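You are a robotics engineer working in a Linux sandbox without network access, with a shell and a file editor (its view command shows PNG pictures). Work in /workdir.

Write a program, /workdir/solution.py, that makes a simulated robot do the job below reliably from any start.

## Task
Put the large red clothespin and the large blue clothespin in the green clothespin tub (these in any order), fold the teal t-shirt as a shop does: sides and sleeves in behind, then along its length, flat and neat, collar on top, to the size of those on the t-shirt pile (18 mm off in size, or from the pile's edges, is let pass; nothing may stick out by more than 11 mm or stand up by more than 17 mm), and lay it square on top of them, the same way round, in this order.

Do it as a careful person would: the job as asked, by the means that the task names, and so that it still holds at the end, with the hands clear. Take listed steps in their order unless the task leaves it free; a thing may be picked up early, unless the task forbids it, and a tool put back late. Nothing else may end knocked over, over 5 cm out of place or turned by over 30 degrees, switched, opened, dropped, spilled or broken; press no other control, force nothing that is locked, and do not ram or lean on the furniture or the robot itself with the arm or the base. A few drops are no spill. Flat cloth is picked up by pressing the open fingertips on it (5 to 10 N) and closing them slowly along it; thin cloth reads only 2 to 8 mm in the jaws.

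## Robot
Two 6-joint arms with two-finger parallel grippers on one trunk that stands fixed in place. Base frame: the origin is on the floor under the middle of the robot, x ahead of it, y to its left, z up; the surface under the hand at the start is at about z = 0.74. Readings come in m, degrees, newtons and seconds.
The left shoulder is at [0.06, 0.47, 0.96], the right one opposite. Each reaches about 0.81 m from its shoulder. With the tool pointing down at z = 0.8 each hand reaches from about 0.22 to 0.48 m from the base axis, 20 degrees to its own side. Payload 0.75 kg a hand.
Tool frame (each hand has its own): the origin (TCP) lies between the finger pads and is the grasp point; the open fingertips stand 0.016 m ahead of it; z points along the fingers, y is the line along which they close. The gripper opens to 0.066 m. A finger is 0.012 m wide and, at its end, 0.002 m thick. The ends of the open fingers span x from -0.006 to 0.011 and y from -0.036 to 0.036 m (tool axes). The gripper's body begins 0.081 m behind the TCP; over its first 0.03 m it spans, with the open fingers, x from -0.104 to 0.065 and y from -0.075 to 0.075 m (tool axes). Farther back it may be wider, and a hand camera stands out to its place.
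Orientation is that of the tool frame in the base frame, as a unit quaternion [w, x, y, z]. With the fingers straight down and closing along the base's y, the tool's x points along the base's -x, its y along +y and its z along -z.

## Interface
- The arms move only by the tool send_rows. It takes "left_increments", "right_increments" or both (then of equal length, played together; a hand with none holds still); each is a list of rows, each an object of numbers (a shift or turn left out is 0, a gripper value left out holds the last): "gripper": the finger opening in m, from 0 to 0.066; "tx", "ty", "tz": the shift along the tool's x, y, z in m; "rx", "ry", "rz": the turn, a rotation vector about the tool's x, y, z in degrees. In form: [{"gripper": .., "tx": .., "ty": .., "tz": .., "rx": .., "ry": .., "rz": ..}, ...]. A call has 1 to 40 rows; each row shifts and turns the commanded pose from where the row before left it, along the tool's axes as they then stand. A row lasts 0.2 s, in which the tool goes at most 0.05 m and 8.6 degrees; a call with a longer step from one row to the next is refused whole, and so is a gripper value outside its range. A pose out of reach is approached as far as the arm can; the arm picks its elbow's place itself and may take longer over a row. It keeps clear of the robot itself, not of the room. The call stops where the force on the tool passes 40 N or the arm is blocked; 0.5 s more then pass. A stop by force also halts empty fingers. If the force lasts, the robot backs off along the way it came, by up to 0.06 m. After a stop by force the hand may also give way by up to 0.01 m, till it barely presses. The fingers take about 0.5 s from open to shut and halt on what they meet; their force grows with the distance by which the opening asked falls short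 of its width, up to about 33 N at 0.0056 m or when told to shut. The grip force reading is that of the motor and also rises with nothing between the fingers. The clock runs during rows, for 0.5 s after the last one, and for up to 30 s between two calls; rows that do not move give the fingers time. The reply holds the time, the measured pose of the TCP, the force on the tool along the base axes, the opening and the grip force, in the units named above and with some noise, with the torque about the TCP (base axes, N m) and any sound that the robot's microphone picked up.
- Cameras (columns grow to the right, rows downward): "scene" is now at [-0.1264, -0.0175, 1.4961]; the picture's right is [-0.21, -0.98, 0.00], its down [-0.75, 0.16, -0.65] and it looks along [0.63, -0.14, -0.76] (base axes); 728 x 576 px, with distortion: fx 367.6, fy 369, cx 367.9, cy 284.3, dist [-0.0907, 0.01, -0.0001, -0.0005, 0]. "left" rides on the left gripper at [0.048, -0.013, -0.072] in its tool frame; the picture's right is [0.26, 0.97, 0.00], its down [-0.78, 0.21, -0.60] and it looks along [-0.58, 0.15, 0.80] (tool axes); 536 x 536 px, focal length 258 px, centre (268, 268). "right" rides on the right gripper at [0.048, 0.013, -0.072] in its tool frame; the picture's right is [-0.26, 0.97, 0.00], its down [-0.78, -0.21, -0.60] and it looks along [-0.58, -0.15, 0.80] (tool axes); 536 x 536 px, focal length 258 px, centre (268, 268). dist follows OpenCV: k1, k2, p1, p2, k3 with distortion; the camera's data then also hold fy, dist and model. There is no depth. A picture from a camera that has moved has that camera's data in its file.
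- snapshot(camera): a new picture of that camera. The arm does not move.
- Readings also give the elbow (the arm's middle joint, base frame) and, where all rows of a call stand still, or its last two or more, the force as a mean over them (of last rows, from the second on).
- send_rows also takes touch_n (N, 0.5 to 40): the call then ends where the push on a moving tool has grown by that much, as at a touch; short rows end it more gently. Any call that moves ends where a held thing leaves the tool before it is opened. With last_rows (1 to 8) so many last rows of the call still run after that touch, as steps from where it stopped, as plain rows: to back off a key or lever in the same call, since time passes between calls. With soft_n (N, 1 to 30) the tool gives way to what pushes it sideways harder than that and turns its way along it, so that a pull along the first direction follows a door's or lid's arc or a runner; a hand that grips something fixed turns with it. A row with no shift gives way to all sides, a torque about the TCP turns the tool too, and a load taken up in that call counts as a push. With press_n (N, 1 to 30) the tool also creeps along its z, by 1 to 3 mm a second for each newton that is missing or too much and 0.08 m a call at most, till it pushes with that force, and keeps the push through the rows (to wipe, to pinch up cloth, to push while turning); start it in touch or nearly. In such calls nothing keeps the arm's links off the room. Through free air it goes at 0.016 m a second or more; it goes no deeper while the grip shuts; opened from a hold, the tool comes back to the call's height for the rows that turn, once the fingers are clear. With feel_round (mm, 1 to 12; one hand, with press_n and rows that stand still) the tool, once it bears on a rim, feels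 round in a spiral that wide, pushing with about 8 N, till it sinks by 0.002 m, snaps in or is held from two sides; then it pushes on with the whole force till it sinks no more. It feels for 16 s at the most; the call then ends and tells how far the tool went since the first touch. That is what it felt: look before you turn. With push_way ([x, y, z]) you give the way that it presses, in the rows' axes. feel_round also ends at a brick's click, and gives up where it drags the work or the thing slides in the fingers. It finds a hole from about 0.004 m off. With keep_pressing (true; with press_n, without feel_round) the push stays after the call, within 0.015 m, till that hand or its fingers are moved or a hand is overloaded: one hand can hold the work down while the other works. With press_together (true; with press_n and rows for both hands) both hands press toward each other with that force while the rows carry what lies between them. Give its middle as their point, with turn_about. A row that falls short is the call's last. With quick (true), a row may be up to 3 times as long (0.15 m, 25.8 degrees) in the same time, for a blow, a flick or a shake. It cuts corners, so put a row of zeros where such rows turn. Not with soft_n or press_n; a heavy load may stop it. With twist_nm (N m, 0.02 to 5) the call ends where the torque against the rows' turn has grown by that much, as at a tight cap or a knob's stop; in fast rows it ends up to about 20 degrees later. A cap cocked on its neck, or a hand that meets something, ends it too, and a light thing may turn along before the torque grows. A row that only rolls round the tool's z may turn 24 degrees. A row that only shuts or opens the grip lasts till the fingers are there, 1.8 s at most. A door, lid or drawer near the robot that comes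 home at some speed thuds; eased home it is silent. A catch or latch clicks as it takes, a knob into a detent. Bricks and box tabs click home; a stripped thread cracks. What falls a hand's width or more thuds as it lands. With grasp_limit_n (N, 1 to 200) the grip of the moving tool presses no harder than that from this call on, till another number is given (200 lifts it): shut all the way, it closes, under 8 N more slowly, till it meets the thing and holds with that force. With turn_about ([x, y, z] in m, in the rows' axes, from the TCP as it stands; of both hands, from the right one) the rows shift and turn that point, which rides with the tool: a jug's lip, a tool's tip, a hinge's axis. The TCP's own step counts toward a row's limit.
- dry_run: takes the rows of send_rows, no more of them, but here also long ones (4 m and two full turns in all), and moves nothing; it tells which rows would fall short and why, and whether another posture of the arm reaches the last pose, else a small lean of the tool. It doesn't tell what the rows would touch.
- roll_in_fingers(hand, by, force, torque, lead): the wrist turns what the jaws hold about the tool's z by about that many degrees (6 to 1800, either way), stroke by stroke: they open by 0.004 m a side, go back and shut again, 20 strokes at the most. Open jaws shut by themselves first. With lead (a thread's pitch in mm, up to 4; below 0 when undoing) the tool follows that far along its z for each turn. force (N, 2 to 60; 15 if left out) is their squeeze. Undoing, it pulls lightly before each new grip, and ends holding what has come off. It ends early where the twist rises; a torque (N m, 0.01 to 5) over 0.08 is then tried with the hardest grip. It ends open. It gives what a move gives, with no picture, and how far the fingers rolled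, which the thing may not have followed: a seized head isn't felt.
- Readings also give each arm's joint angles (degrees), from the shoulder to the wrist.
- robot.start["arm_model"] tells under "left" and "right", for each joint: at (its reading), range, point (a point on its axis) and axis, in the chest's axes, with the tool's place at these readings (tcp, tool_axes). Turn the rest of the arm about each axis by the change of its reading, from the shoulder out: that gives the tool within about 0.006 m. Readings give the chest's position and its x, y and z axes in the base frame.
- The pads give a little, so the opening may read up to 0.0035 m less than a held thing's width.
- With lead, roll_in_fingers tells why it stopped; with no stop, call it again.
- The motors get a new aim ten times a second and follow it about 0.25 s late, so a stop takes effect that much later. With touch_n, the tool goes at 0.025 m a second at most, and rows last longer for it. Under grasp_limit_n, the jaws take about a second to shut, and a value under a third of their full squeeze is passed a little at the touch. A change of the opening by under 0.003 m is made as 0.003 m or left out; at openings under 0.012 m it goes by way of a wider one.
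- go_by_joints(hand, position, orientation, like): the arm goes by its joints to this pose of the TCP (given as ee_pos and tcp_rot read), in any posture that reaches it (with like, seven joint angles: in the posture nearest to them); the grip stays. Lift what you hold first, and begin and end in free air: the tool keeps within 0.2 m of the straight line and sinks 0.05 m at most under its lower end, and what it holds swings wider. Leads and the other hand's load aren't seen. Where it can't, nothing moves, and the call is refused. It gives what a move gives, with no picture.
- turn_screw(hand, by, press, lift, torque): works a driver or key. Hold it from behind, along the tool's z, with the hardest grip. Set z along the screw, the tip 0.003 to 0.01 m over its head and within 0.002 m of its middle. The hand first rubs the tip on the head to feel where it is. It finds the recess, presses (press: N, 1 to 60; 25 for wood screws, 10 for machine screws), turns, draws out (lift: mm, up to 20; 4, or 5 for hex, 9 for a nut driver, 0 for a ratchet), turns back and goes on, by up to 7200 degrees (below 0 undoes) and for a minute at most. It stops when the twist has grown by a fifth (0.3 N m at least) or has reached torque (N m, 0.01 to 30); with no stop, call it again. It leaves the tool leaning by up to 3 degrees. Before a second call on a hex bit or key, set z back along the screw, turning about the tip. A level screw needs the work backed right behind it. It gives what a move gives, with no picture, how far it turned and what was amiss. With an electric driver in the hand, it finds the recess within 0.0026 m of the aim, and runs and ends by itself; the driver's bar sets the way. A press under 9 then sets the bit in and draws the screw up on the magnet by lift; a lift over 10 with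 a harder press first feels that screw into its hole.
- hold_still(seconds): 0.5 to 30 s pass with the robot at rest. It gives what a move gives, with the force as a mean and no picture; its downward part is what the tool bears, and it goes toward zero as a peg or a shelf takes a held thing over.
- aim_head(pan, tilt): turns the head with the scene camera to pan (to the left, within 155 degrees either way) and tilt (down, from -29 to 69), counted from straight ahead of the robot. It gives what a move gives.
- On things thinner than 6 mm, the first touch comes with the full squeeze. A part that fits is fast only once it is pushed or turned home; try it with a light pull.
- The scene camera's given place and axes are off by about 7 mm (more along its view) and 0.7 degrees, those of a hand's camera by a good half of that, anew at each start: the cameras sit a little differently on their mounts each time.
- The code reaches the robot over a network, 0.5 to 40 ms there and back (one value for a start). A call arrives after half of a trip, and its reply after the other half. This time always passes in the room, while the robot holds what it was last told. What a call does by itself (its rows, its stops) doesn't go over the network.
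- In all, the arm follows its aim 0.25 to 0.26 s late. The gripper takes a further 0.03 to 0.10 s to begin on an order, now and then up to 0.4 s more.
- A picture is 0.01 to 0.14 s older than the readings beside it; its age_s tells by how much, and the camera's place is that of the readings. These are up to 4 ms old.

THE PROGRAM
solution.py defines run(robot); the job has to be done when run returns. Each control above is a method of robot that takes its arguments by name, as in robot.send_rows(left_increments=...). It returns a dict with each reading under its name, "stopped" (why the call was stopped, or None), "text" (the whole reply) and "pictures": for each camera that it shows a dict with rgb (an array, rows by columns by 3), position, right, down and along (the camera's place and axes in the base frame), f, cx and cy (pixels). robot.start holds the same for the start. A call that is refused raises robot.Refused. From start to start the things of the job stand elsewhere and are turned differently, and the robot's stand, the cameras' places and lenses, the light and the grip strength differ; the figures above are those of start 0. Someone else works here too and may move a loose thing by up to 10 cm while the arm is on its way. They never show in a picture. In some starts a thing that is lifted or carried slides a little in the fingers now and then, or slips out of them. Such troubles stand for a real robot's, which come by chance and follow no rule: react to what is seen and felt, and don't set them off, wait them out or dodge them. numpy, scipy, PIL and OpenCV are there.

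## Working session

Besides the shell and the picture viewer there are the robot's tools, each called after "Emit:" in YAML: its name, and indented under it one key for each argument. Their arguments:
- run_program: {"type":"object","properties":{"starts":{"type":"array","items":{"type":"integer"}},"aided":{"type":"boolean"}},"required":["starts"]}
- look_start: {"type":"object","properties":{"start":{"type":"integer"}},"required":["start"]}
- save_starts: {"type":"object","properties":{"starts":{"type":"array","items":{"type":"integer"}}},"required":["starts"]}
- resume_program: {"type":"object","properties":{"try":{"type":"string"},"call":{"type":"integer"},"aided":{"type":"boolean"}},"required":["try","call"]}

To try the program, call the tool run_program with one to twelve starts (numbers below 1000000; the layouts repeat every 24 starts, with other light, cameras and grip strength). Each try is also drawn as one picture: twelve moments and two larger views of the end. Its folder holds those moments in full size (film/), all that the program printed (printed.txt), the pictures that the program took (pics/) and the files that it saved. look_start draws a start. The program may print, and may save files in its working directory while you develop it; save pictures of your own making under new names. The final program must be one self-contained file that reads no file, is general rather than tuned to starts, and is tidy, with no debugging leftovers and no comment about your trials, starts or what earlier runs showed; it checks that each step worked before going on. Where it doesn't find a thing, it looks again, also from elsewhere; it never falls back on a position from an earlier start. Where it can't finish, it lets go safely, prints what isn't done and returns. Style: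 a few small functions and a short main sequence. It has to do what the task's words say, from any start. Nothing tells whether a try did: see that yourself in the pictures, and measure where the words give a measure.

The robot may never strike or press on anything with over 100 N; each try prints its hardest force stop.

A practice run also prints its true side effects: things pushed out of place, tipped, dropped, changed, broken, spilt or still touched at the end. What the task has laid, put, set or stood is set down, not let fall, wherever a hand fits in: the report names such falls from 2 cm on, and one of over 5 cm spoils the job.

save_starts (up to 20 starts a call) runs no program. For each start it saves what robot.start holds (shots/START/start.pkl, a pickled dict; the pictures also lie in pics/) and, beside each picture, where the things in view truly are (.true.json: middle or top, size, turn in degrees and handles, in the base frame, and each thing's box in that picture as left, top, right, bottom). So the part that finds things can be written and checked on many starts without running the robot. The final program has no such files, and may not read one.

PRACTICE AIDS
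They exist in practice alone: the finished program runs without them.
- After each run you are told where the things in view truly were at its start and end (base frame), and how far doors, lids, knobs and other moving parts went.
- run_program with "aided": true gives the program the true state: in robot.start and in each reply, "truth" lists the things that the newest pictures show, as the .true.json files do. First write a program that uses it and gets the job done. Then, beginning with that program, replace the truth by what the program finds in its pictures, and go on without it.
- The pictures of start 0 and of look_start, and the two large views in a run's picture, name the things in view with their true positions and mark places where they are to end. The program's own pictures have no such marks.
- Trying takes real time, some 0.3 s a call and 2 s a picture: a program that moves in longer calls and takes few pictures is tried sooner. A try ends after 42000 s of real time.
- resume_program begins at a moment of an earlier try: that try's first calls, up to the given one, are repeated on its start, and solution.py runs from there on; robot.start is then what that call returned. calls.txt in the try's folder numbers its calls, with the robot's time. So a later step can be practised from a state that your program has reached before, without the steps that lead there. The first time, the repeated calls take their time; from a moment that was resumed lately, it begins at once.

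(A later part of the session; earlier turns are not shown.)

```bash
cd /workdir; cat dev/e.py
```

```text
STARTS = [0, 1, 3, 4, 5, 6, 7, 10, 15, 16, 17, 23]
W, L = 0.215, 0.244

def square(h, p, yaw):
    way = near_angle(yaw, radial(h, p))
    return reach(h, p, yaw, toward=way if abs(way - radial(h, p)) < 50 else None)

def pair(mid, span, ang, z, yaws, least=0):
    return {h: reach(h, at(at(mid, 0) + unit(ang) * s * span / 2, z), yaws[h], least) for h, s in SIDE.items()}

def edge_line(C, ang, side, lo=0.04, hi=0.19):
    for _ in range(3):
        U, V = C @ unit(ang), C @ unit(ang + 90)
        u0 = np.percentile(U, 6)
        band = (U > u0 + lo) & (U < u0 + hi)
        k = band & (side * (V - (V[band].max() + V[band].min()) / 2) > 0)
        ang += np.degrees(np.polyfit(U[k], V[k], 1)[0])
    return unit(ang) * u0 + unit(ang + 90) * np.median((C @ unit(ang + 90))[k]), ang

def collar(C, o, u, v):
    V = (C - o) @ v; mid = V[(C @ u) > (C @ u).max() - 0.03]; mid = (mid.max() + mid.min()) / 2
    a, b = (tip(C[(s * (V - mid) > 0.02) & (s * (V - mid) < 0.09)], u, 0.003) for s in (1, -1))
    print('collar', a, b, float(np.linalg.norm(a - b)), float((a + b - 2 * o) @ v / 2))
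    return (a + b) / 2

def push_pile(A, c, yaw, goal, gyaw, tilt):
    turn = np.radians(gyaw - yaw); mean = (yaw + gyaw) / 2
    step = (goal - c) / np.sinc(turn / 2 / np.pi)
    du, dv = step @ unit(mean), step @ unit(mean + 90); s = np.sign(dv)
    if abs(dv) < 0.01: return
    e = np.clip((0.008 * turn - s * W / 2 * du) / dv, -0.06, 0.06); print('push', du, dv, turn, e)
    legs = []
    for t, back in [(0, 0.035)] + [(t, 0.004) for t in np.linspace(0, 1, 8)]:
        a = yaw + t * (gyaw - yaw); m = (yaw + a) / 2
        p = c + (unit(m) * du + unit(m + 90) * dv) * t * np.sinc(t * turn / 2 / np.pi) + unit(a) * e - unit(a + 90) * s * (W / 2 + back + 0.008)
        pose = moved('right', pose_at(at(p, 0.76), a + 90, tilt, a + 90 * s), toward=a)
        opening = min(0.066, 0.007 / (1e-6 + abs(rot(pose).apply([0, 1, 0])[2])))
        legs.append(dict(right=landed(tips_at(pose, p), opening, TABLE + 0.002), right_grip=opening, step=0.02))
    out = shifted(legs[-1]['right'], -unit(gyaw + 90) * s * 0.025)
    A.play(dict(right=moved('right', legs[0]['right'], UP * 0.12), right_grip=legs[0]['right_grip']), *legs, dict(right=out), dict(right=moved('right', out, UP * 0.12)))

def see_pile(A, tag):
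    A.play(dict(right=reach('right', [0.60, -0.60, 1.12], 0)))
    pic = A.snap(tag=tag); c, yaw, a, b = pile_of(pic); print('pile', c, yaw, a, b)
    return c, yaw, pic


def ends(C, o, u, v, across):
    d = abs((C - o) @ v - across); k = d < d.min() + 0.006
    return ((C[k] - o) @ u).min(), ((C[k] - o) @ u).max()

def leaning(h, p, yaw, lean, toward, tilt=0.0):
    """closing across `yaw`, leaning by `lean` toward a heading, and about the closing axis as far as reach needs"""
    way = near_angle(yaw, radial(h, p))
    pose = pose_at(p, yaw, lean, toward) + np.r_[0, 0, 0, 0, tilt * unit(way)[:2]]
    tried = moved(h, pose, toward=way)
    return tried if strain(h, tried) <= 0 and np.hypot(*tried[4:]) < 48 else moved(h, pose)

def turn_across(A, pic, near, y0):
    C = cloth(pic); o, ang, half, length = strip_frame(C, 180); print('frame', o, ang, half, length)
    u, v = unit(ang), -unit(ang + 90)
    lo, hi = ends(C, o, u, v, 0.15)
    pts = {'left': o + v * (half - 0.016) + u * (lo + 0.016), 'right': o + v * 0.145 + u * min(hi - 0.012, o[0] - near - 0.005)}
    while np.linalg.norm((pts['left'] - SHOULDER['left'])[:2]) > 0.68: pts['left'] += u * 0.003
    P = {h: reach(h, at(p, 0.76)) for h, p in pts.items()}
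    for k in range(2):
        if pinch(A, P, 0.04, scene=pic): break
    span = np.linalg.norm(pts['left'] - pts['right']); a0 = ang - 180
    yaws = lambda a: {h: P[h][3] + (a - a0) * 0.5 for h in HANDS}
    m = (pts['left'] + pts['right']) / 2; y0 -= span / 2
    A.play(pair(m, span, a0 + 10, 0.90, yaws(a0 + 10)), pair([0.48, 0.06], span, 50, 1.15, yaws(50), 20), pair([0.68, y0], span, 92, 1.20, yaws(90), 20), dict(rows=2),
           *[{**pair([near + x, y0], span, 92, z, yaws(90)), 'step': 0.04} for x, z in ((0.36, 1.10), (0.18, 0.91), (0.04, 0.79), (0, 0.768))])
    let_go(A)
    return A.snap(tag='R')

def take_fold_line(A, pic, tag, bite, folded=False):
    for k in range(3):
        C = cloth(pic); o, ang = edge_line(C, -90, 1, 0.04, 0.33 if folded else 0.19); u, v = unit(ang), unit(ang + 90)
        if folded:
            collar(C, o, u, v); vs = vh = -0.008
        else:
            o = o - v * 0.1725; neck = collar(C, o, u, v); vs = np.clip((neck - o) @ v, -0.015, 0.015) + W / 2 - 0.002; vh = W / 2 - 0.007
        pts = {'left': o + v * vh + u * (ends(C, o, u, v, vh - 0.012 * folded)[0] + 0.014), 'right': o + v * vs + u * (ends(C, o, u, v, vs - 0.006 * folded)[1] - 0.017)}
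        yaws = {h: ang + 90 - 90 * s for h, s in SIDE.items()}
        ok = pinch(A, {h: square(h, at(p, 0.76), yaws[h]) for h, p in pts.items()}, bite + 0.006 * k, scene=pic, tag=f'{tag}{k}')
        if ok and A.width('left') > 0.0033 or k == 2: break
        let_go(A, 0.05); pic = A.snap()
    pts = {h: p + A.off[h] for h, p in pts.items()}
    return (pts['left'] + pts['right']) / 2, np.linalg.norm(pts['left'] - pts['right']) + 0.014, ang

def z_fold(A, pic, far, y0, e, low, tag, bite, folded):
    m, span, ang = take_fold_line(A, pic, tag, bite, folded); y0 -= span / 2; yaws = {'left': -90, 'right': 90}
    leg = lambda x, z, step=0.03: {**pair([far + x, y0], span, 90, 0.756 + z, yaws), 'step': step}
    A.play({**pair([m[0] - 0.04, m[1]], span, ang + 180, 0.90, yaws), 'step': 0.035}, leg(-0.04, 0.39, 0.04), leg(e + 0.18, 0.41), dict(rows=3))
    A.snap(tag=tag + 'hang')
    A.play(leg(e + 0.13, 0.385, 0.025), leg(e + 0.08, 0.355, 0.025), leg(e, 0.275), leg(e - 0.085, 0.195), leg(e - 0.07, 0.165))
    A.snap(tag=tag + 'mid')
    A.play(leg(-0.12, 0.10 - low), leg(-0.06, 0.05 - low * 0.7, 0.02), leg(0, 0.012, 0.02))
    let_go(A, 0.022)
    return A.snap(tag=tag)


def pose_of(tips, R, yaw):
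    z = R.apply(UP)
    pose = pose_at(tips - R.apply([0.002, 0, 0.016]), 0, np.degrees(np.arccos(np.clip(-z[2], -1, 1))), heading(z))
    pose[3] = near_angle(-np.degrees((rot(pose).inv() * R).as_rotvec()[2]), yaw, 360)
    return pose

def tips(pose):
    return pose[:3] + rot(pose).apply([0.002, 0, 0.016])

TRIES = sorted(((b, t) for b in range(-40, 81, 4) for t in range(-60, 61, 4)), key=lambda q: np.hypot(0.4 * q[0], q[1]))

def wrist(h, p, R):
    w = p - R.apply(UP * 0.216) - SHOULDER[h]; far = np.linalg.norm(w, axis=1)
    rise = np.arcsin(w[:, 2] / far); way = np.arctan2(w[:, 1], w[:, 0])
    slope = rise - np.arccos(np.minimum((far ** 2 - 0.0035) / (0.6 * far), 1))
    forearm = Rot.from_euler('ZY', np.c_[way, -np.pi / 2 - slope]) * DOWN
    return (far, np.degrees(way), *(forearm.inv() * R).as_euler('ZYZ', degrees=True).T)

def holding(h, grip, p, turn, bend, way, give=80):
    b, t = np.array(TRIES).T
    R = Rot.from_rotvec(np.outer(bend + b, unit(way - 90)), degrees=True) * Rot.from_euler('z', turn, degrees=True) * rot(grip) * Rot.from_euler('y', t[:, None], degrees=True)
    far, arm, q4, q5, q6 = wrist(h, p, R)
    for i in np.flatnonzero((far < 0.588) & (R.apply(UP)[:, 2] < -0.1) & (abs(b) <= give) & (abs(q4) < 110) & (q5 > 14)):
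        pose = pose_of(p, R[i], grip[3] + turn); roll = near_angle(-q6[i], pose[3] - arm[i], 360)
        if strain(h, pose) <= 0: return pose - np.r_[0, 0, 0, roll - np.clip(roll, -168, 168), 0, 0]
    return reach(h, p, grip[3] + turn)

def hover(A, pic, poses, pts, opening, tag, thick=0.008):
    A.play({**{h: moved(h, p, UP * 0.08) for h, p in poses.items()}, **{h + '_grip': opening for h in poses}}, {h: shifted(p, UP * 0.028) for h, p in poses.items()})
    for h in poses: A.off[h] = offset(pic, A.snap(h, tag + 'pre' + h[0]), at(pts[h], TABLE + thick), 'teal')
    return {h: at((A.cmd[h] - A.pose(h))[:3] * 0.6 + A.off[h], 0) for h in poses}

def sweep(A, pic, pins, ang, deep, anchored, tag):
    v = unit(ang + 90); opening = 0.066; grips = {}
    def pose(h, w, z, tilt):
        s = SIDE[h]; p = at(pins[h] + v * s * w / 2, z)
        return landed(holding(h, pose_at(p, ang + 90 - 90 * s, 20 * (s > 0), ang), p, 0, tilt, ang - 90 * s, 0), w, z)
    for hands in (['right'], ['left']) if anchored else (HANDS,):
        first, last = (-1, 0) if anchored else (8, 22)
        fix = hover(A, pic, {h: pose(h, opening, TABLE, first) for h in hands}, {h: pins[h] + v * SIDE[h] * deep for h in hands}, opening, tag)
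        at_ = lambda w, z, **k: {**{h: shifted(pose(h, w, z, last + (first - last) * w / opening), fix[h]) for h in hands}, **{h + '_grip': w for h in hands}, **k}
        A.play(at_(opening, TABLE + 0.015), at_(opening, TABLE - 0.006, step=0.012))
        z = {h: A.pose(h)[2] - A.cmd[h][2] for h in hands}; print('contact', z)
        for h in hands: fix[h] = fix[h] + UP * np.clip(z[h] - 0.008, -0.004, 0.008)
        z = TABLE - (0.008 if anchored else 0.001)
        A.play(at_(0.05, z, rows=2), at_(0.03, z, rows=2), at_(0.014, z, rows=2), at_(0.0, z - 0.002))
        for h in hands: A.snap(h, tag + h[0]); grips[h] = A.cmd[h]
        if hands == ['right']: A.play(dict(right=holding('right', grips['right'], tips(grips['right']) + UP * 0.016 - v * 0.01, 0, 28, ang + 90, 0)))
    print('pinched', tag, [A.width(h) for h in HANDS])
    return grips, (0 if anchored else 22)

def carrier(A, grips, ang, along, bent=0):
    a, b = (tips(grips[h]) for h in HANDS); A.span = (a - b) @ unit(ang + 90); skew = (a - b) @ unit(ang)
    def leg(p, z, to, bend, step=0.03):
        bends = bend if isinstance(bend, dict) else {h: bend for h in HANDS}
        return {**{h: holding(h, grips[h], at(at(p, 0) + (unit(to + 90) * A.span + unit(to) * skew) * s / 2, z), to - ang, bends[h] - bent, to if along else to - 90 * s) for h, s in SIDE.items()}, 'step': step}
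    return (a + b) / 2, leg

def tighten(A, leg, *where, most):
    gap = lambda: np.linalg.norm(tips(A.pose('left')) - tips(A.pose('right')))
    while A.span < most:
        A.span += 0.012; A.play(leg(*where)); print('tighten', A.span, gap())
        if A.span - gap() > 0.022: break
    A.span = min(gap() + 0.003, A.span)

def sides(pic, g, deep):
    C = cloth(pic, TABLE + 0.008); o, ang, half, length = strip_frame(C, -90, 0.08, 0.36); print('strip', o, ang, half, length)
    u, v = unit(ang), unit(ang + 90); along = length - g
    edge = dict(zip(HANDS[::-1], ends(C, o, v, u, along)))
    return {h: o + u * along + v * (edge[h] - s * deep) for h, s in SIDE.items()}, ang, 2 * half

def lay_across(A, pic, deep, anchored, edge, yaw, top):
    pins, ang, width = sides(pic, 0.215, deep); w = unit(yaw)
    grips, bent = sweep(A, pic, pins, ang, deep, anchored, 'M')
    m, leg = carrier(A, grips, ang, False, bent); low = {'left': 22, 'right': 28}
    A.play(leg(m, 0.82, ang, low), leg(m, 1.02, ang, low)); A.snap(tag='Mup')
    mid = at([0.45, 0.02], 0)
    A.play(leg([0.43, 0.07], 1.04, -45, 45), leg(mid, top + 0.29, yaw, 68))
    tighten(A, leg, mid, top + 0.29, yaw, 68, most=width - 0.025); A.snap(tag='Mhang'); A.snap('right', 'Mhangr')
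    end = edge + w * 0.04
    A.play(leg(end + w * 0.25, top + 0.29, yaw, 68), dict(rows=2), *[leg(end + w * x, top + z, yaw, min(68, 44 + (top + z - 0.76) * 330), 0.022) for x, z in ((0.25, 0.24), (0.225, 0.19), (0.16, 0.14), (0.08, 0.075), (0.02, 0.03), (0, 0.016))])
    A.snap(tag='Mlaid')
    A.play({**{h: shifted(A.cmd[h], UP * 0.004) for h in HANDS}, 'left_grip': 0.018, 'right_grip': 0.018, 'rows': 2},
           {**{h: shifted(A.cmd[h], UP * 0.006 + unit(yaw + 90) * s * ((width - A.span) / 2 + 0.015)) for h, s in SIDE.items()}, 'step': 0.012})
    park(A)

def ridge(A, pic):
    pins, ang, width = sides(pic, 0.245, 0.012)
    P = {h: square(h, at(p, 0.76), ang + 90 - 90 * SIDE[h]) for h, p in pins.items()}
    pinch(A, P, 0.045, scene=pic, tag='E', thick=0.008)
    m, leg = carrier(A, dict(A.cmd), ang, False); A.span += 0.004
    A.play(leg(m, TABLE + 0.075, ang, 0, 0.02), dict(rows=1), leg(m, TABLE + 0.04, ang, 0, 0.02))
    A.play({'left_grip': 0.03, 'right_grip': 0.03, 'rows': 2}, leg(m, TABLE + 0.11, ang, 0)); A.snap('left', 'Eridge')
    return {h: pins[h] - unit(ang + 90) * s * 0.04 + A.off[h] for h, s in SIDE.items()}, ang

def grip_along(A, pins, ang, yaws, leans, opening, press, tag, pic=None):
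    P = {h: holding(h, pose_at(p, yaws[h], leans[h], ang - 90 * SIDE[h]), at(p, TABLE), 0, 0, ang) for h, p in pins.items()}
    pinch(A, {h: np.r_[at(pins[h], 0.76), p[3:]] for h, p in P.items()}, opening, press, tag=tag, thick=0.02 if pic is None else 0.012, scene=pic)
    return dict(A.cmd)

def lay_along(A, grips, ang, edge, yaw, top, tag):
    m, leg = carrier(A, grips, ang, True); w = unit(yaw); end = edge + w * 0.015; u = unit(ang)
    if ang < -45:
        A.play(leg(m, 0.82, ang, 0), leg(m, 1.01, ang, 0)); A.snap(tag=tag + 'up')
        A.play(leg([0.45, 0.07], 1.02, -45, 0))
    else:
        A.play(leg(m + u * 0.03, 0.84, ang, 10), leg(m + u * 0.16, 1.0, ang, 10), leg(m + u * 0.18, top + 0.27, ang, 20)); A.snap(tag=tag + 'up')
    A.play(leg(end + w * 0.27, top + 0.27, yaw, 22), dict(rows=2)); A.snap(tag=tag + 'hang'); A.snap('right', tag + 'hangr')
    A.play(*[leg(end + w * x, top + z, yaw, 8 + z * 60, 0.022) for x, z in ((0.26, 0.225), (0.21, 0.185), (0.15, 0.135), (0.08, 0.075), (0.02, 0.028), (0, 0.012))])
    A.snap(tag=tag + 'laid')
    A.play({'left_grip': 0.025, 'right_grip': 0.025, 'rows': 2}, {**{h: shifted(A.cmd[h], UP * 0.035 - w * 0.02) for h in HANDS}, 'step': 0.015})
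    park(A)

def packet(pic, z=TABLE + 0.012):
    C = cloth(pic, z); u = unit(0)
    for _ in range(2):
        U = C @ u; o = C[U < U.min() + 0.05]; v = np.cross(UP, u)
        o = u * np.percentile(U, 4) + v * ((o @ v).max() + (o @ v).min()) / 2
        far = sum(ends(C, o, v, u, 0.17)) / 2; u = unit(heading(u * 0.15 + v * far))
    v = np.cross(UP, u); widths = [np.ptp(ends(C, o, v, u, a)) for a in (0.04, 0.11, 0.17)]; length = ((C - o) @ u).max()
    print('packet', o, heading(u), np.array(widths), length)
    return C, o, heading(u), widths, length

def bring_pile(A, x, gap):
    c, yaw, pic = see_pile(A, 'p0'); left = cloth(pic)[:, 1].min() - gap
    for i in range(2):
        goal = np.array([x, left - W / 2, 0])
        if abs(c[1] - goal[1]) < 0.02: break
        push_pile(A, c, yaw, goal, 0, 15)
        c, yaw, pic = see_pile(A, 'p1')
    return c, yaw, pic

VARIANTS = ['D1', 'D2', 'T2', 'T4', 'D1', 'D2', 'T2', 'T1', 'D2', 'T2', 'T4', 'T1']

def run(robot):
    A = Arms(robot); A.off = {}
    T = {t['name']: t for t in robot.start['truth']}
    k = STARTS.index(LAYOUT[tuple(T['peg tub']['top'][:2])])
    plan = VARIANTS[k]; print('variant', plan)
    A.call('aim_head', pan=0, tilt=46)
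    park(A)
    pic = A.snap(tag='start'); view = top_view(pic, 0.752); front = table_front(pic)
    seen = [GRID[largest(colour_mask(view, c) * (GRID[..., 1] < 0.42) * (GRID[..., 1] > -0.1)) > 0].mean(0) for c in ('red', 'blue')]
    A.fix = at(np.mean([T[f'large {c} clothespin']['centre'][:2] for c in ('red', 'blue')], 0) - np.mean(seen, 0), 0); print('fix', A.fix, 'front', front)
    near = max(0.285, front + A.fix[0] + 0.025)
    clear_table(A, T); park(A, ['left'])
    open_by_sleeves(A)
    pic = open_by_hem(A)
    pic = turn_across(A, pic, near, 0.19)
    e = -0.172
    for i in range(2):
        pic = z_fold(A, pic, near + 0.21, 0.39 if plan[0] == 'D' else 0.33, e, 0, f'Z{i}', 0.042, i > 0)
        o, ang, half, length = strip_frame(cloth(pic), -90, 0.04, 0.36); print('Z result', e, 2 * half, ang, length)
        if abs(2 * half - 0.204) < 0.015 or length < 0.46: break
        e += np.clip(2 * (2 * half - 0.204), -0.03, 0.03) * (2 * half < 0.235 or 0.5)
    if length < 0.46: return
    if plan[0] == 'D':
        c, yaw, pic = bring_pile(A, near + 0.11, 0.012)
        lay_across(A, pic, 0.048, plan == 'D2', c - unit(yaw) * L / 2, yaw, 0.781)
    else:
        edge = at([near - 0.005, 0.13], 0); yaws = {h: 0 for h in HANDS}; leans = {'left': 20, 'right': 42}
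        if plan == 'T1': lay_across(A, pic, 0.048, True, edge, 0, TABLE)
        else:
            pins, ang = ridge(A, pic) if plan == 'T2' else sides(pic, 0.245, 0.035 if k < 6 else 0.047)[:2]
            grips = grip_along(A, pins, ang, {'left': ang - 90, 'right': ang + 90}, leans, 0.066, 0.006 if plan == 'T2' else 0.012, 'M')
            lay_along(A, grips, ang, edge, 0, TABLE, 'M')
        A.snap(tag='pack')
        c, yaw, pic = bring_pile(A, near + 0.12, 0.03)
        C, o, ang, widths, length = packet(pic); u, v = unit(ang), unit(ang + 90)
        pins = {h: o + v * s * 0.055 + u * (ends(C, o, u, v, s * 0.055)[0] + 0.014) for h, s in SIDE.items()}
        grips = grip_along(A, pins, ang, {h: ang - 90 * s for h, s in SIDE.items()}, {'left': 42, 'right': 28}, 0.05, 0.008, 'T', pic)
        lay_along(A, grips, ang, c - unit(yaw) * L / 2, yaw, 0.781, 'T')
    packet(A.snap(tag='end'), 0.795)
    for i, d in enumerate((-0.03, 0.03)):
        A.play(dict(right=reach('right', at(c - unit(yaw) * 0.10 + unit(yaw + 90) * d, 0.93), yaw), right_grip=0.066)); A.snap('right', f'endr{i}')
    for d in (-0.07, 0.07):
        P = reach('right', at(c - unit(yaw) * 0.095 + unit(yaw + 90) * d, 0.795), yaw)
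        A.play(dict(right=moved('right', P, UP * 0.07), right_grip=0.045), dict(right=P, step=0.02), dict(rows=1), dict(right=moved('right', P, UP * 0.07)))
    park(A); A.snap(tag='end2')
```

View /workdir/start0/pics/000_scene.png

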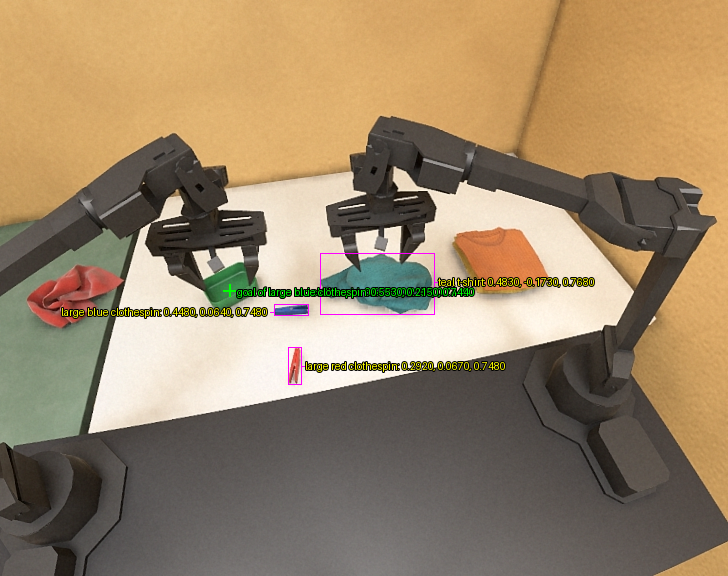

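```bash
cd /workdir; cat dev/view.py dev/crop.py dev/fake.py /tmp/t.py dev/mk.py; ls runs/017_start16 runs/017_start16/pics | head -100; grep -v '!!' runs/017_start16/log.txt | tail -90
```

```text
"""view.py run starts tags [x0 x1 y0 y1 res z]: top views of tagged pictures, one row a start"""
import sys, glob, os; sys.path.insert(0,'/workdir/dev')
from cam import *
def tagged(d,t):
    f=f'{d}/tag_{t}.npz'
    if not os.path.exists(f): return None
    return {k:(v if v.ndim else float(v)) for k,v in np.load(f).items()}
def panel(d,t,box):
    x0,x1,y0,y1,res,z=box; raw=t.startswith('@'); p=tagged(d,t.lstrip('@'))
    H,W=len(np.arange(x1,x0,-res)),len(np.arange(y1,y0,-res))
    if p is None: return np.zeros((H,W,3),np.uint8)
    if raw:
        im=p['rgb']
        if im.shape[1]>600: im=im[20:450,150:650]
        im=cv2.resize(im,(W,H),interpolation=cv2.INTER_AREA)
    else:
        im=ortho(p,z,x0,x1,y0,y1,res)
        for x in np.arange(-1,1.01,0.1):
            r=int(round((x1-x)/res)); c=int(round((y1-x)/res))
            if 0<=r<H: im[r,::6]=(255,0,255)
            if 0<=c<W: im[::6,c]=(255,0,255)
    im=im.copy(); cv2.putText(im,d.split('start')[-1]+' '+t,(3,13),0,0.45,(0,0,0),1,cv2.LINE_AA)
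    return im[:,:,::-1]
if __name__=='__main__':
    run=sys.argv[1]; starts=sys.argv[2].split(','); tags=sys.argv[3].split(',')
    box=[0.2,0.8,-0.33,0.33,0.0025,0.745]; cols=int(os.environ.get('COLS',0))
    for k,v in enumerate(sys.argv[4:]): box[k]=float(v)
    if starts==['all']: starts=sorted([d.split('start')[-1] for d in glob.glob(f'/workdir/runs/{run}_start*')],key=int)
    ims=[panel(f'/workdir/runs/{run}_start{s}',t,box) for s in starts for t in tags]
    cols=cols or len(tags)
    while len(ims)%cols: ims.append(np.zeros_like(ims[0]))
    cv2.imwrite('/tmp/m.png',np.vstack([np.hstack(ims[k:k+cols]) for k in range(0,len(ims),cols)]))
"""crop.py run starts tags u0 u1 v0 v1 scale"""
import sys,os; sys.path.insert(0,'/workdir/dev')
from view import *
run=sys.argv[1]; starts=sys.argv[2].split(','); tags=sys.argv[3].split(','); u0,u1,v0,v1=map(int,sys.argv[4:8]); k=float(sys.argv[8])
if starts==['all']: starts=sorted([d.split('start')[-1] for d in glob.glob(f'/workdir/runs/{run}_start*')],key=int)
ims=[]
for s in starts:
    for t in tags:
        p=tagged(f'/workdir/runs/{run}_start{s}',t)
        im=np.zeros((v1-v0,u1-u0,3),np.uint8) if p is None else np.clip(p['rgb'][v0:v1,u0:u1]/p['white']*225,0,255).astype(np.uint8)
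        im=cv2.resize(im,None,fx=k,fy=k,interpolation=cv2.INTER_CUBIC if k>1 else cv2.INTER_AREA); cv2.putText(im,s+' '+t,(3,13),0,0.45,(255,0,0),1,cv2.LINE_AA); ims.append(im[:,:,::-1])
cols=int(os.environ.get('COLS',0)) or len(tags)
while len(ims)%cols: ims.append(np.zeros_like(ims[0]))
cv2.imwrite(os.environ.get('OUT','/tmp/m.png'),np.vstack([np.hstack(ims[k:k+cols]) for k in range(0,len(ims),cols)]))
"""Run solution.py against a kinematic stand-in that replays given pictures."""
import sys, pickle, json, os, numpy as np
sys.path.insert(0,'/workdir/dev'); from cam import load
from scipy.spatial.transform import Rotation as Rot
class Fake:
    class Refused(Exception): pass
    def __init__(s,n,pics):
        s.start=pickle.load(open(f'/workdir/shots/{n}/start.pkl','rb')); s.truth=json.load(open(f'/workdir/shots/{n}/pics/000_scene.true.json'))['things']
        s.start['truth']=s.truth; s.r=dict(s.start); s.pics=pics; s.rows=0; s.tag=None
    def aim_head(s,**k): return s.r
    def send_rows(s,**k):
        s.r=dict(s.r); s.r['stopped']=None; s.r['text']=''
        for h in ('left','right'):
            rows=k.get(h+'_increments',[]); assert len(rows)<=40
            p=np.array(s.r[h+'_ee_pos'],float); R=Rot.from_quat(np.roll(s.r[h+'_tcp_rot'],-1))
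            for row in rows:
                t=[row.get(a,0) for a in ('tx','ty','tz')]; w=[row.get(a,0) for a in ('rx','ry','rz')]
                assert np.linalg.norm(t)<=0.05 and np.linalg.norm(w)<=8.6,(t,w)
                p=p+R.apply(t); R=R*Rot.from_rotvec(w,degrees=True)
                if 'gripper' in row: assert 0<=row['gripper']<=0.066; s.r[h+'_grip_width']=max(row['gripper'],0.004)
                sh=np.array([0.06,0.47 if h=='left' else -0.47,0.96]); d=np.linalg.norm(p-R.apply([0,0,0.2])-sh)
                if d>0.596: print('FAR',h,np.round(p,3),round(d,3))
                w=p-R.apply([0,0,0.2])-sh; yw=np.degrees(np.arctan2(w[1],w[0])); el=np.degrees(np.arcsin(w[2]/d)-np.arccos(min((d*d-0.0035)/(0.6*d),1)))
                F=Rot.from_euler('ZY',[yw,-(90+el)],degrees=True)*Rot.from_matrix(np.diag([-1.,1,-1])); q=(F.inv()*R).as_euler('ZYZ',degrees=True)
                if abs(q[0])>135 or q[1]<12 or q[1]>122 or abs(q[2])>171: print('WRIST',h,np.round(p,3),np.round(q),'t',s.r['t'])
                body=p+R.apply([[x,y,-0.081] for x in (-0.104,0.065) for y in (-0.075,0.075)])
                if body[:,2].min()<0.742: print('LOW',h,np.round(p,3),round(body[:,2].min(),3))
                if ((body[:,0]<0.17)&(body[:,2]<0.835)).any(): print('PLATE',h,np.round(p,3))
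            s.r[h+'_ee_pos']=list(p); s.r[h+'_tcp_rot']=list(np.roll(R.as_quat(),1))
        s.rows+=max(len(v) for a,v in k.items() if a.endswith('increments')); s.r['t']=round(s.r['t']+0.5+0.2*max(len(v) for a,v in k.items() if a.endswith('increments')),1)
        return s.r
    def snapshot(s,camera):
        tag=sys._getframe(2).f_locals.get('tag')
        p,tr=s.pics(camera,tag)
        return {'pictures':{camera:p},'truth':tr or s.truth}
import sys,glob; sys.path[:0]=['/workdir','/workdir/dev']
from fake import *
from view import tagged
import solution, cv2
S=solution
S.offset=lambda *a: np.zeros(3)
base=tagged('/workdir/runs/013_start0','flat')
def synth(poly,pile=None):
    p=dict(base); im=np.zeros_like(p['rgb']); im[:]=p['white'].astype(np.uint8)
    uv=S.project(p,np.c_[poly,np.full(len(poly),0.745)]); cv2.fillPoly(im,[(uv*16).astype(np.int32)],(70,150,150),shift=4)
    if pile is not None:
        q=np.array([pile+S.unit(5)[:2]*a*0.122+S.unit(95)[:2]*b*0.107 for a,b in ((1,1),(1,-1),(-1,-1),(-1,1))])
        cv2.fillPoly(im,[(S.project(p,np.c_[q,np.full(4,0.78)])*16).astype(np.int32)],(225,115,50),shift=4)
    p['rgb']=im; return p
half=[(0,0.172),(0.26,0.172),(0.255,0.2),(0.36,0.25),(0.415,0.165),(0.447,0.1075),(0.48,0.055),(0.466,0.02)]
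sh=np.array(half+[(u,-v) for u,v in half[::-1]])
def pics(cam,tag):
    tr=None; pile=np.array([0.42,-0.45]); poly=np.array([[0.9,0],[0.91,0],[0.9,0.01]]); plan=S.VARIANTS[K][0]
    if tag=='hang': tr=[dict(name='teal t',own_corners=[[0.343,0.081,0.894],[0.433,0.05,1.08],[0.42,-0.013,1.372],[0.435,0.0,0.894]],neck=[0,0,0],lies_open=0,top_z=0)]
    elif tag=='lay1': tr=[dict(name='teal t',own_corners=[[0.56,0.19,0.74],[0.62,-0.13,0.74],[0.42,-0.013,1.372],[0.435,0.0,0.894]],neck=[0.3,0,0],lies_open=0,top_z=0)]
    elif tag=='Hapex': tr=[dict(name='teal t',own_corners=[[0.35,0.11,0.8],[0.45,0.11,0.8]],neck=[0.39,-0.10,0.8],lies_open=0,top_z=0)]
    elif tag not in ('start','heap'): tr=[dict(name='x')]
    y0={'T':0.345,'D':0.405}[plan]
    if tag=='flat': poly=np.c_[0.685-sh[:,0],sh[:,1]]
    if tag=='R': poly=np.c_[0.27+0.17+np.maximum(sh[:,1],-0.172),0.205-sh[:,0]]
    if tag=='B': poly=np.c_[0.285+0.1075+np.maximum(sh[:,1],-0.1075),y0-sh[:,0]]
    if tag in('A','Z0','Z1','Z2','p0','p1'): poly=np.c_[0.29+0.1075+np.clip(sh[:,1],-0.1075,0.1075)*0.95,y0-sh[:,0]]
    pk=np.c_[np.maximum(sh[:,0],0.236)-0.236,np.clip(sh[:,1],-0.1075,0.1075)]
    if tag in('H','Hapex'): poly=np.c_[0.3925+pk[:,1],0.13-pk[:,0] if plan=='H' else -0.13+pk[:,0]]
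    if tag in('pack','packS','pack2','end') or tag in('p0','p1') and plan=='T': poly=np.array([0.6,0.08])-pk[:,:1]*S.unit(0)[:2]+pk[:,1:]*S.unit(90)[:2] if plan=='H' else pk*[1,1.05]+[0.28,0.13]
    if tag=='p1': pile=np.array([0.395,-0.12 if plan=='T' else -0.195])
    if tag=='start': return tagged(f'/workdir/runs/013_start{N}','start'),None
    return synth(poly,pile),tr
for N,K in [(0,int(a)) for a in sys.argv[1:]]:
    S.STARTS=[-1]*12; S.STARTS[K]=N
    R=Fake(N,pics); solution.run(R); print(K,R.r['t'])
import sys
open('/workdir/solution.py','w').write('\n'.join(open(f).read() for f in sys.argv[1:]))
runs/017_start16:
calls.txt
film
film.png
log.txt
pics
printed.txt
solution.py
tag_El.npz
tag_Eprel.npz
tag_Eprer.npz
tag_Er.npz
tag_Eridge.npz
tag_Mhang.npz
tag_Mhangr.npz
tag_Ml.npz
tag_Mlaid.npz
tag_Mr.npz
tag_Mup.npz
tag_R.npz
tag_Thang.npz
tag_Thangr.npz
tag_Tl.npz
tag_Tlaid.npz
tag_Tprel.npz
tag_Tprer.npz
tag_Tr.npz
tag_Tup.npz
tag_Z0.npz
tag_Z00l.npz
tag_Z00prel.npz
tag_Z00prer.npz
tag_Z00r.npz
tag_Z0hang.npz
tag_Z0mid.npz
tag_end.npz
tag_end2.npz
tag_endr0.npz
tag_endr1.npz
tag_flat.npz
tag_hang.npz
tag_hangb.npz
tag_heap.npz
tag_lay1.npz
tag_p0.npz
tag_p1.npz
tag_pack.npz
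tag_start.npz
tag_stretch.npz

runs/017_start16/pics:
000_left.json
000_left.png
000_right.json
000_right.png
000_scene.json
000_scene.png
003_scene.json
003_scene.png
014_scene.json
014_scene.png
020_scene.json
020_scene.png
021_right.json
021_right.png
025_scene.json
025_scene.png
030_scene.json
030_scene.png
039_scene.json
039_scene.png
041_left.json
041_left.png
042_right.json
042_right.png
049_scene.json
049_scene.png
051_left.json
051_left.png
052_right.json
052_right.png
055_left.json
055_left.png
056_right.json
056_right.png
058_scene.json
058_scene.png
060_scene.json
060_scene.png
065_scene.json
065_scene.png
067_left.json
067_left.png
068_right.json
068_right.png
071_left.json
071_left.png
072_right.json
072_right.png
075_left.json
#53 t=118.0 r=1094 r [0.316 0.1   0.782] [91  0 12] err=[0 2 1] F=[-4.7, -10.2, 2.6] w=0.0458
#54 snap left Eprel
offset 3 -1 0.939
#55 snap right Eprer
offset -1 1 0.947
#56 t=120.5 r=1146 l [0.49  0.092 0.758] [-89   0  -1] err=[ -2 -10  12] F=[-5.4, 4.3, 10.3] w=0.0038
#56 t=120.5 r=1146 r [0.327 0.102 0.759] [91  1 13] err=[12  3 11] F=[4.5, 3.0, 6.5] w=0.0078
#57 snap left El
#58 snap right Er
pinched E [0.0038, 0.0078]
#59 t=122.9 r=1206 l [0.488 0.094 0.799] [-89  -1   0] err=[-6 -7  3] F=[-1.9, 0.0, 2.3] w=0.0038
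#59 t=122.9 r=1206 r [0.325 0.095 0.797] [91  1 11] err=[12 -4  1] F=[-5.5, -14.6, 1.9] w=0.0064
#60 t=125.2 r=1253 l [0.488 0.101 0.849] [-89  -2   1] err=[ -5   0 -17] F=[1.0, -1.2, -4.4] w=0.0296
#60 t=125.2 r=1253 r [0.314 0.096 0.848] [92  3 10] err=[  2  -3 -18] F=[3.7, 5.5, -3.4] w=0.0296
#61 snap left Eridge
#62 t=128.8 r=1257 l [0.455 0.098 0.799] [-179  -20   -5] err=[ 0 -5  3] F=[0.3, -0.7, 2.2] w=0.0661
#62 t=128.8 r=1257 r [0.349 0.101 0.8  ] [-1 42  7] err=[4 1 1] F=[-1.2, -5.9, 3.2] w=0.0635
#63 t=131.6 r=1319 l [0.453 0.1   0.756] [-180  -20   -5] err=[-2 -6  3] F=[3.4, -2.7, 9.4] w=0.0067
#63 t=131.6 r=1319 r [0.35  0.105 0.767] [-2 43  8] err=[ 7  6 14] F=[-1.5, -9.6, 8.3] w=0.0075
#64 snap left Ml
#65 snap right Mr
pinched M [0.0067, 0.0075]
#66 t=134.4 r=1390 l [0.45  0.108 1.008] [-182  -18  -23] err=[ -3  -4 -17] F=[-0.1, -1.4, -4.3] w=0.0064
#66 t=134.4 r=1390 r [0.345 0.099 1.008] [-5 42 12] err=[  1   1 -15] F=[0.0, -1.7, -3.8] w=0.007
#67 snap scene Mup own=[[0.499, 0.118, 0.817], [0.316, 0.111, 0.789], [0.429, 0.108, 0.846], [0.419, 0.093, 0.846]] neck=[0.412, 0.065, 0.79] open=0.11 top=1.039 
#68 t=136.2 r=1433 l [0.483 0.107 1.023] [-138   -5  -25] err=[  0  -4 -12] F=[13.9, -10.2, 3.2] w=0.0061
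#68 t=136.2 r=1433 r [0.412 0.029 1.022] [42 25 33] err=[  1   3 -11] F=[7.9, 12.6, 0.5] w=0.007
#69 t=138.9 r=1504 l [0.554 0.174 1.011] [-95  23 -21] err=[ -3  -8 -13] F=[9.1, -6.6, 0.1] w=0.0061
#69 t=138.9 r=1504 r [0.548 0.079 1.015] [109  36  46] err=[-8  7 -4] F=[-9.2, -8.9, -1.0] w=0.007
#70 snap scene Mhang own=[[0.545, 0.223, 0.81], [0.568, 0.085, 0.794], [0.562, 0.156, 0.866], [0.578, 0.138, 0.843]] neck=[0.597, 0.105, 0.798] open=0.1 top=1.034 
#71 snap right Mhangr
#72 t=143.9 r=1601 l [0.296 0.177 0.774] [-91   5 -21] err=[ 3 -6  6] F=[1.4, -1.6, 4.3] w=0.0064
#72 t=143.9 r=1601 r [0.3   0.076 0.772] [90  1 43] err=[4 5 7] F=[1.9, 2.9, 2.4] w=0.007
#73 snap scene Mlaid own=[[0.46, 0.24, 0.743], [0.484, 0.084, 0.751], [0.428, 0.165, 0.746], [0.452, 0.152, 0.747]] neck=[0.511, 0.12, 0.742] open=0.27 top=0.797 
#74 t=150.5 r=1699 l [0.274 0.181 0.8  ] [-91   4 -20] err=[ 1 -2 -3] F=[5.9, -3.4, -6.0] w=0.0255
#74 t=150.5 r=1699 r [0.278 0.071 0.79 ] [90  1 41] err=[  3   0 -10] F=[4.6, 6.6, -6.4] w=0.0252
#75 t=154.2 r=1709 l [0.326 0.496 0.995] [ 0  0 -1] err=[-4 -5 -5] F=[-4.3, -0.6, -2.7] w=0.0255
#75 t=154.2 r=1709 r [ 0.327 -0.495  0.996] [1 0 1] err=[-3  5 -4] F=[-5.4, 1.0, -2.9] w=0.0252
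#76 snap scene pack own=[[0.459, 0.241, 0.742], [0.484, 0.083, 0.745], [0.427, 0.165, 0.745], [0.452, 0.151, 0.747]] neck=[0.508, 0.118, 0.742] open=0.31 top=0.789 [[0.274, 0.227, 0.761], [0.287, 0.024, 0.755], [0.525, 0.064, 0.751], [0.464, 0.259, 0.757]]
#77 t=156.4 r=1711 r [ 0.599 -0.596  1.112] [ 0 22 -4] err=[-1  4 -8] F=[-13.1, 3.6, -7.7] w=0.0252
#78 snap scene p0 own=[[0.459, 0.241, 0.742], [0.484, 0.083, 0.745], [0.427, 0.165, 0.745], [0.452, 0.151, 0.747]] neck=[0.508, 0.118, 0.742] open=0.31 top=0.789 
pile [ 0.377 -0.528  0.   ] 6.633 0.226 0.205
push 0.052 0.414 -0.116 -0.016
#79 t=165.1 r=1723 r [ 0.389 -0.275  0.766] [90  0 16] err=[   0  -16 -115] F=[-5.6, -6.0, 9.4] w=0.0661
#80 t=166.8 r=1725 r [ 0.385 -0.255  0.873] [90 -1 15] err=[-5  3 -8] F=[-0.9, 0.5, -3.9] w=0.0658
#81 t=169.7 r=1727 r [ 0.597 -0.599  1.111] [ 0 22 -4] err=[-3  1 -9] F=[-12.6, 3.1, -7.3] w=0.0658
#82 snap scene p1 own=[[0.459, 0.241, 0.742], [0.484, 0.083, 0.745], [0.427, 0.165, 0.745], [0.452, 0.151, 0.747]] neck=[0.508, 0.118, 0.742] open=0.31 top=0.789 
pile [ 0.386 -0.164  0.   ] 0.0 0.224 0.124
push 0.019 0.053 0.0 -0.039
#83 t=176.6 r=1733 r [ 0.36  -0.256  0.874] [90 -1 15] err=[-6  2 -6] F=[-0.3, -0.9, -4.3] w=0.0658
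#84 t=179.6 r=1735 r [ 0.598 -0.599  1.113] [ 0 22 -4] err=[-1  1 -7] F=[-13.3, 2.5, -7.6] w=0.0658
#85 snap scene p1 own=[[0.459, 0.241, 0.742], [0.484, 0.083, 0.745], [0.427, 0.165, 0.745], [0.452, 0.151, 0.747]] neck=[0.508, 0.118, 0.742] open=0.31 top=0.789 
pile [ 0.39 -0.16  0.  ] 0.0 0.224 0.116
packet [0.262 0.13  0.   ] 4.051 [0.205 0.229 0.233] 0.249
#86 t=184.1 r=1742 l [0.279 0.195 0.792] [-84   0 -43] err=[-1 -1  4] F=[-2.5, 3.3, 4.7] w=0.0505
#86 t=184.1 r=1742 r [0.284 0.068 0.789] [94 -2 28] err=[-1 -2  2] F=[-3.4, -8.1, 2.9] w=0.0493
#87 snap left Tprel
offset -16 2 0.956
#88 snap right Tprer
offset -6 -3 0.956
#89 t=186.1 r=1779 l [0.273 0.19  0.762] [-84   1 -44] err=[ 8 -9 10] F=[0.7, 0.9, 11.3] w=0.0081
#89 t=186.1 r=1779 r [0.283 0.075 0.763] [94 -1 29] err=[ 4  5 12] F=[-3.0, -6.6, 8.2] w=0.007
#90 snap left Tl
#91 snap right Tr
pinched T [0.0081, 0.007]
#92 t=189.5 r=1836 l [0.438 0.211 1.052] [-92  14 -41] err=[ -1   0 -12] F=[0.6, 0.3, -5.4] w=0.0067
#92 t=189.5 r=1836 r [0.449 0.083 1.043] [105  28  34] err=[ -1   3 -20] F=[0.1, 1.3, -4.3] w=0.0064
#93 snap scene Tup own=[[0.465, 0.242, 0.843], [0.45, 0.098, 0.808], [0.446, 0.165, 0.882], [0.45, 0.196, 0.88]] neck=[0.464, 0.137, 0.836] open=0.1 top=1.074 
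#94 t=192.7 r=1886 l [ 0.537 -0.095  1.055] [-114   40  -52] err=[-3 -2 -4] F=[-11.3, 11.9, -2.3] w=0.0061
#94 t=192.7 r=1886 r [ 0.547 -0.219  1.054] [95 18 29] err=[ -4   4 -11] F=[-1.0, 0.9, -5.0] w=0.0064
#95 snap scene Thang own=[[0.573, -0.081, 0.84], [0.537, -0.216, 0.819], [0.557, -0.142, 0.889], [0.573, -0.097, 0.884]] neck=[0.572, -0.17, 0.843] open=0.1 top=1.07 
#96 snap right Thangr
#97 t=197.7 r=1963 l [ 0.291 -0.093  0.808] [-91   5 -42] err=[12  0  2] F=[5.8, -5.1, 1.5] w=0.0061
#97 t=197.7 r=1963 r [ 0.288 -0.219  0.814] [92  9 29] err=[4 4 6] F=[0.6, -1.2, 0.2] w=0.0064
#98 snap scene Tlaid own=[[0.494, -0.063, 0.793], [0.503, -0.23, 0.771], [0.454, -0.159, 0.787], [0.461, -0.112, 0.788]] neck=[0.507, -0.199, 0.783] open=0.28 top=0.829 
#99 t=199.3 r=1985 l [ 0.263 -0.092  0.831] [-92   4 -41] err=[  4   1 -10] F=[5.8, -8.2, -5.9] w=0.0252
#99 t=199.3 r=1985 r [ 0.266 -0.221  0.843] [92  8 28] err=[3 2 1] F=[5.6, 2.9, -5.3] w=0.0252
#100 t=203.0 r=1996 l [0.326 0.496 0.995] [ 0  0 -1] err=[-4 -4 -5] F=[-5.2, -1.7, -1.5] w=0.0252
#100 t=203.0 r=1996 r [ 0.325 -0.495  0.997] [1 0 1] err=[-5  5 -3] F=[-4.4, 1.4, -2.7] w=0.0252
#101 snap scene end own=[[0.494, -0.062, 0.793], [0.503, -0.23, 0.771], [0.454, -0.16, 0.787], [0.46, -0.112, 0.788]] neck=[0.507, -0.199, 0.783] open=0.31 top=0.817 [[0.276, -0.069, 0.796], [0.272, -0.259, 0.778], [0.51, -0.252, 0.779], [0.485, -0.033, 0.785]]
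packet [ 0.261 -0.155  0.   ] 3.67 [0.196 0.213 0.228] 0.248
#102 t=205.3 r=1998 r [ 0.286 -0.192  0.931] [0 0 0] err=[-4 -2  1] F=[-4.8, -5.3, -0.7] w=0.0661
#103 snap right endr0
#104 t=206.2 r=2000 r [ 0.288 -0.131  0.931] [0 0 0] err=[-2 -1  1] F=[-3.3, -6.2, -0.9] w=0.0661
#105 snap right endr1
#106 t=208.8 r=2015 r [ 0.289 -0.228  0.86 ] [0 0 0] err=[-6  2 -5] F=[-0.8, 0.4, -3.8] w=0.0449
#107 t=211.5 r=2030 r [ 0.293 -0.092  0.856] [ 0  0 -1] err=[-2 -2 -9] F=[0.7, -0.7, -5.0] w=0.0449
#108 t=214.5 r=2034 l [0.329 0.499 1.   ] [ 0  0 -1] err=[-1 -1  0] F=[0.0, 1.0, 2.7] w=0.0252
#108 t=214.5 r=2034 r [ 0.326 -0.496  0.996] [0 0 1] err=[-4  4 -4] F=[-4.5, 1.8, -2.4] w=0.0449
#109 snap scene end2 own=[[0.494, -0.062, 0.793], [0.503, -0.231, 0.771], [0.454, -0.16, 0.787], [0.46, -0.112, 0.788]] neck=[0.507, -0.199, 0.783] open=0.3 top=0.817 [[0.274, -0.069, 0.788], [0.271, -0.256, 0.765], [0.51, -0.252, 0.779], [0.485, -0.033, 0.785]]
```

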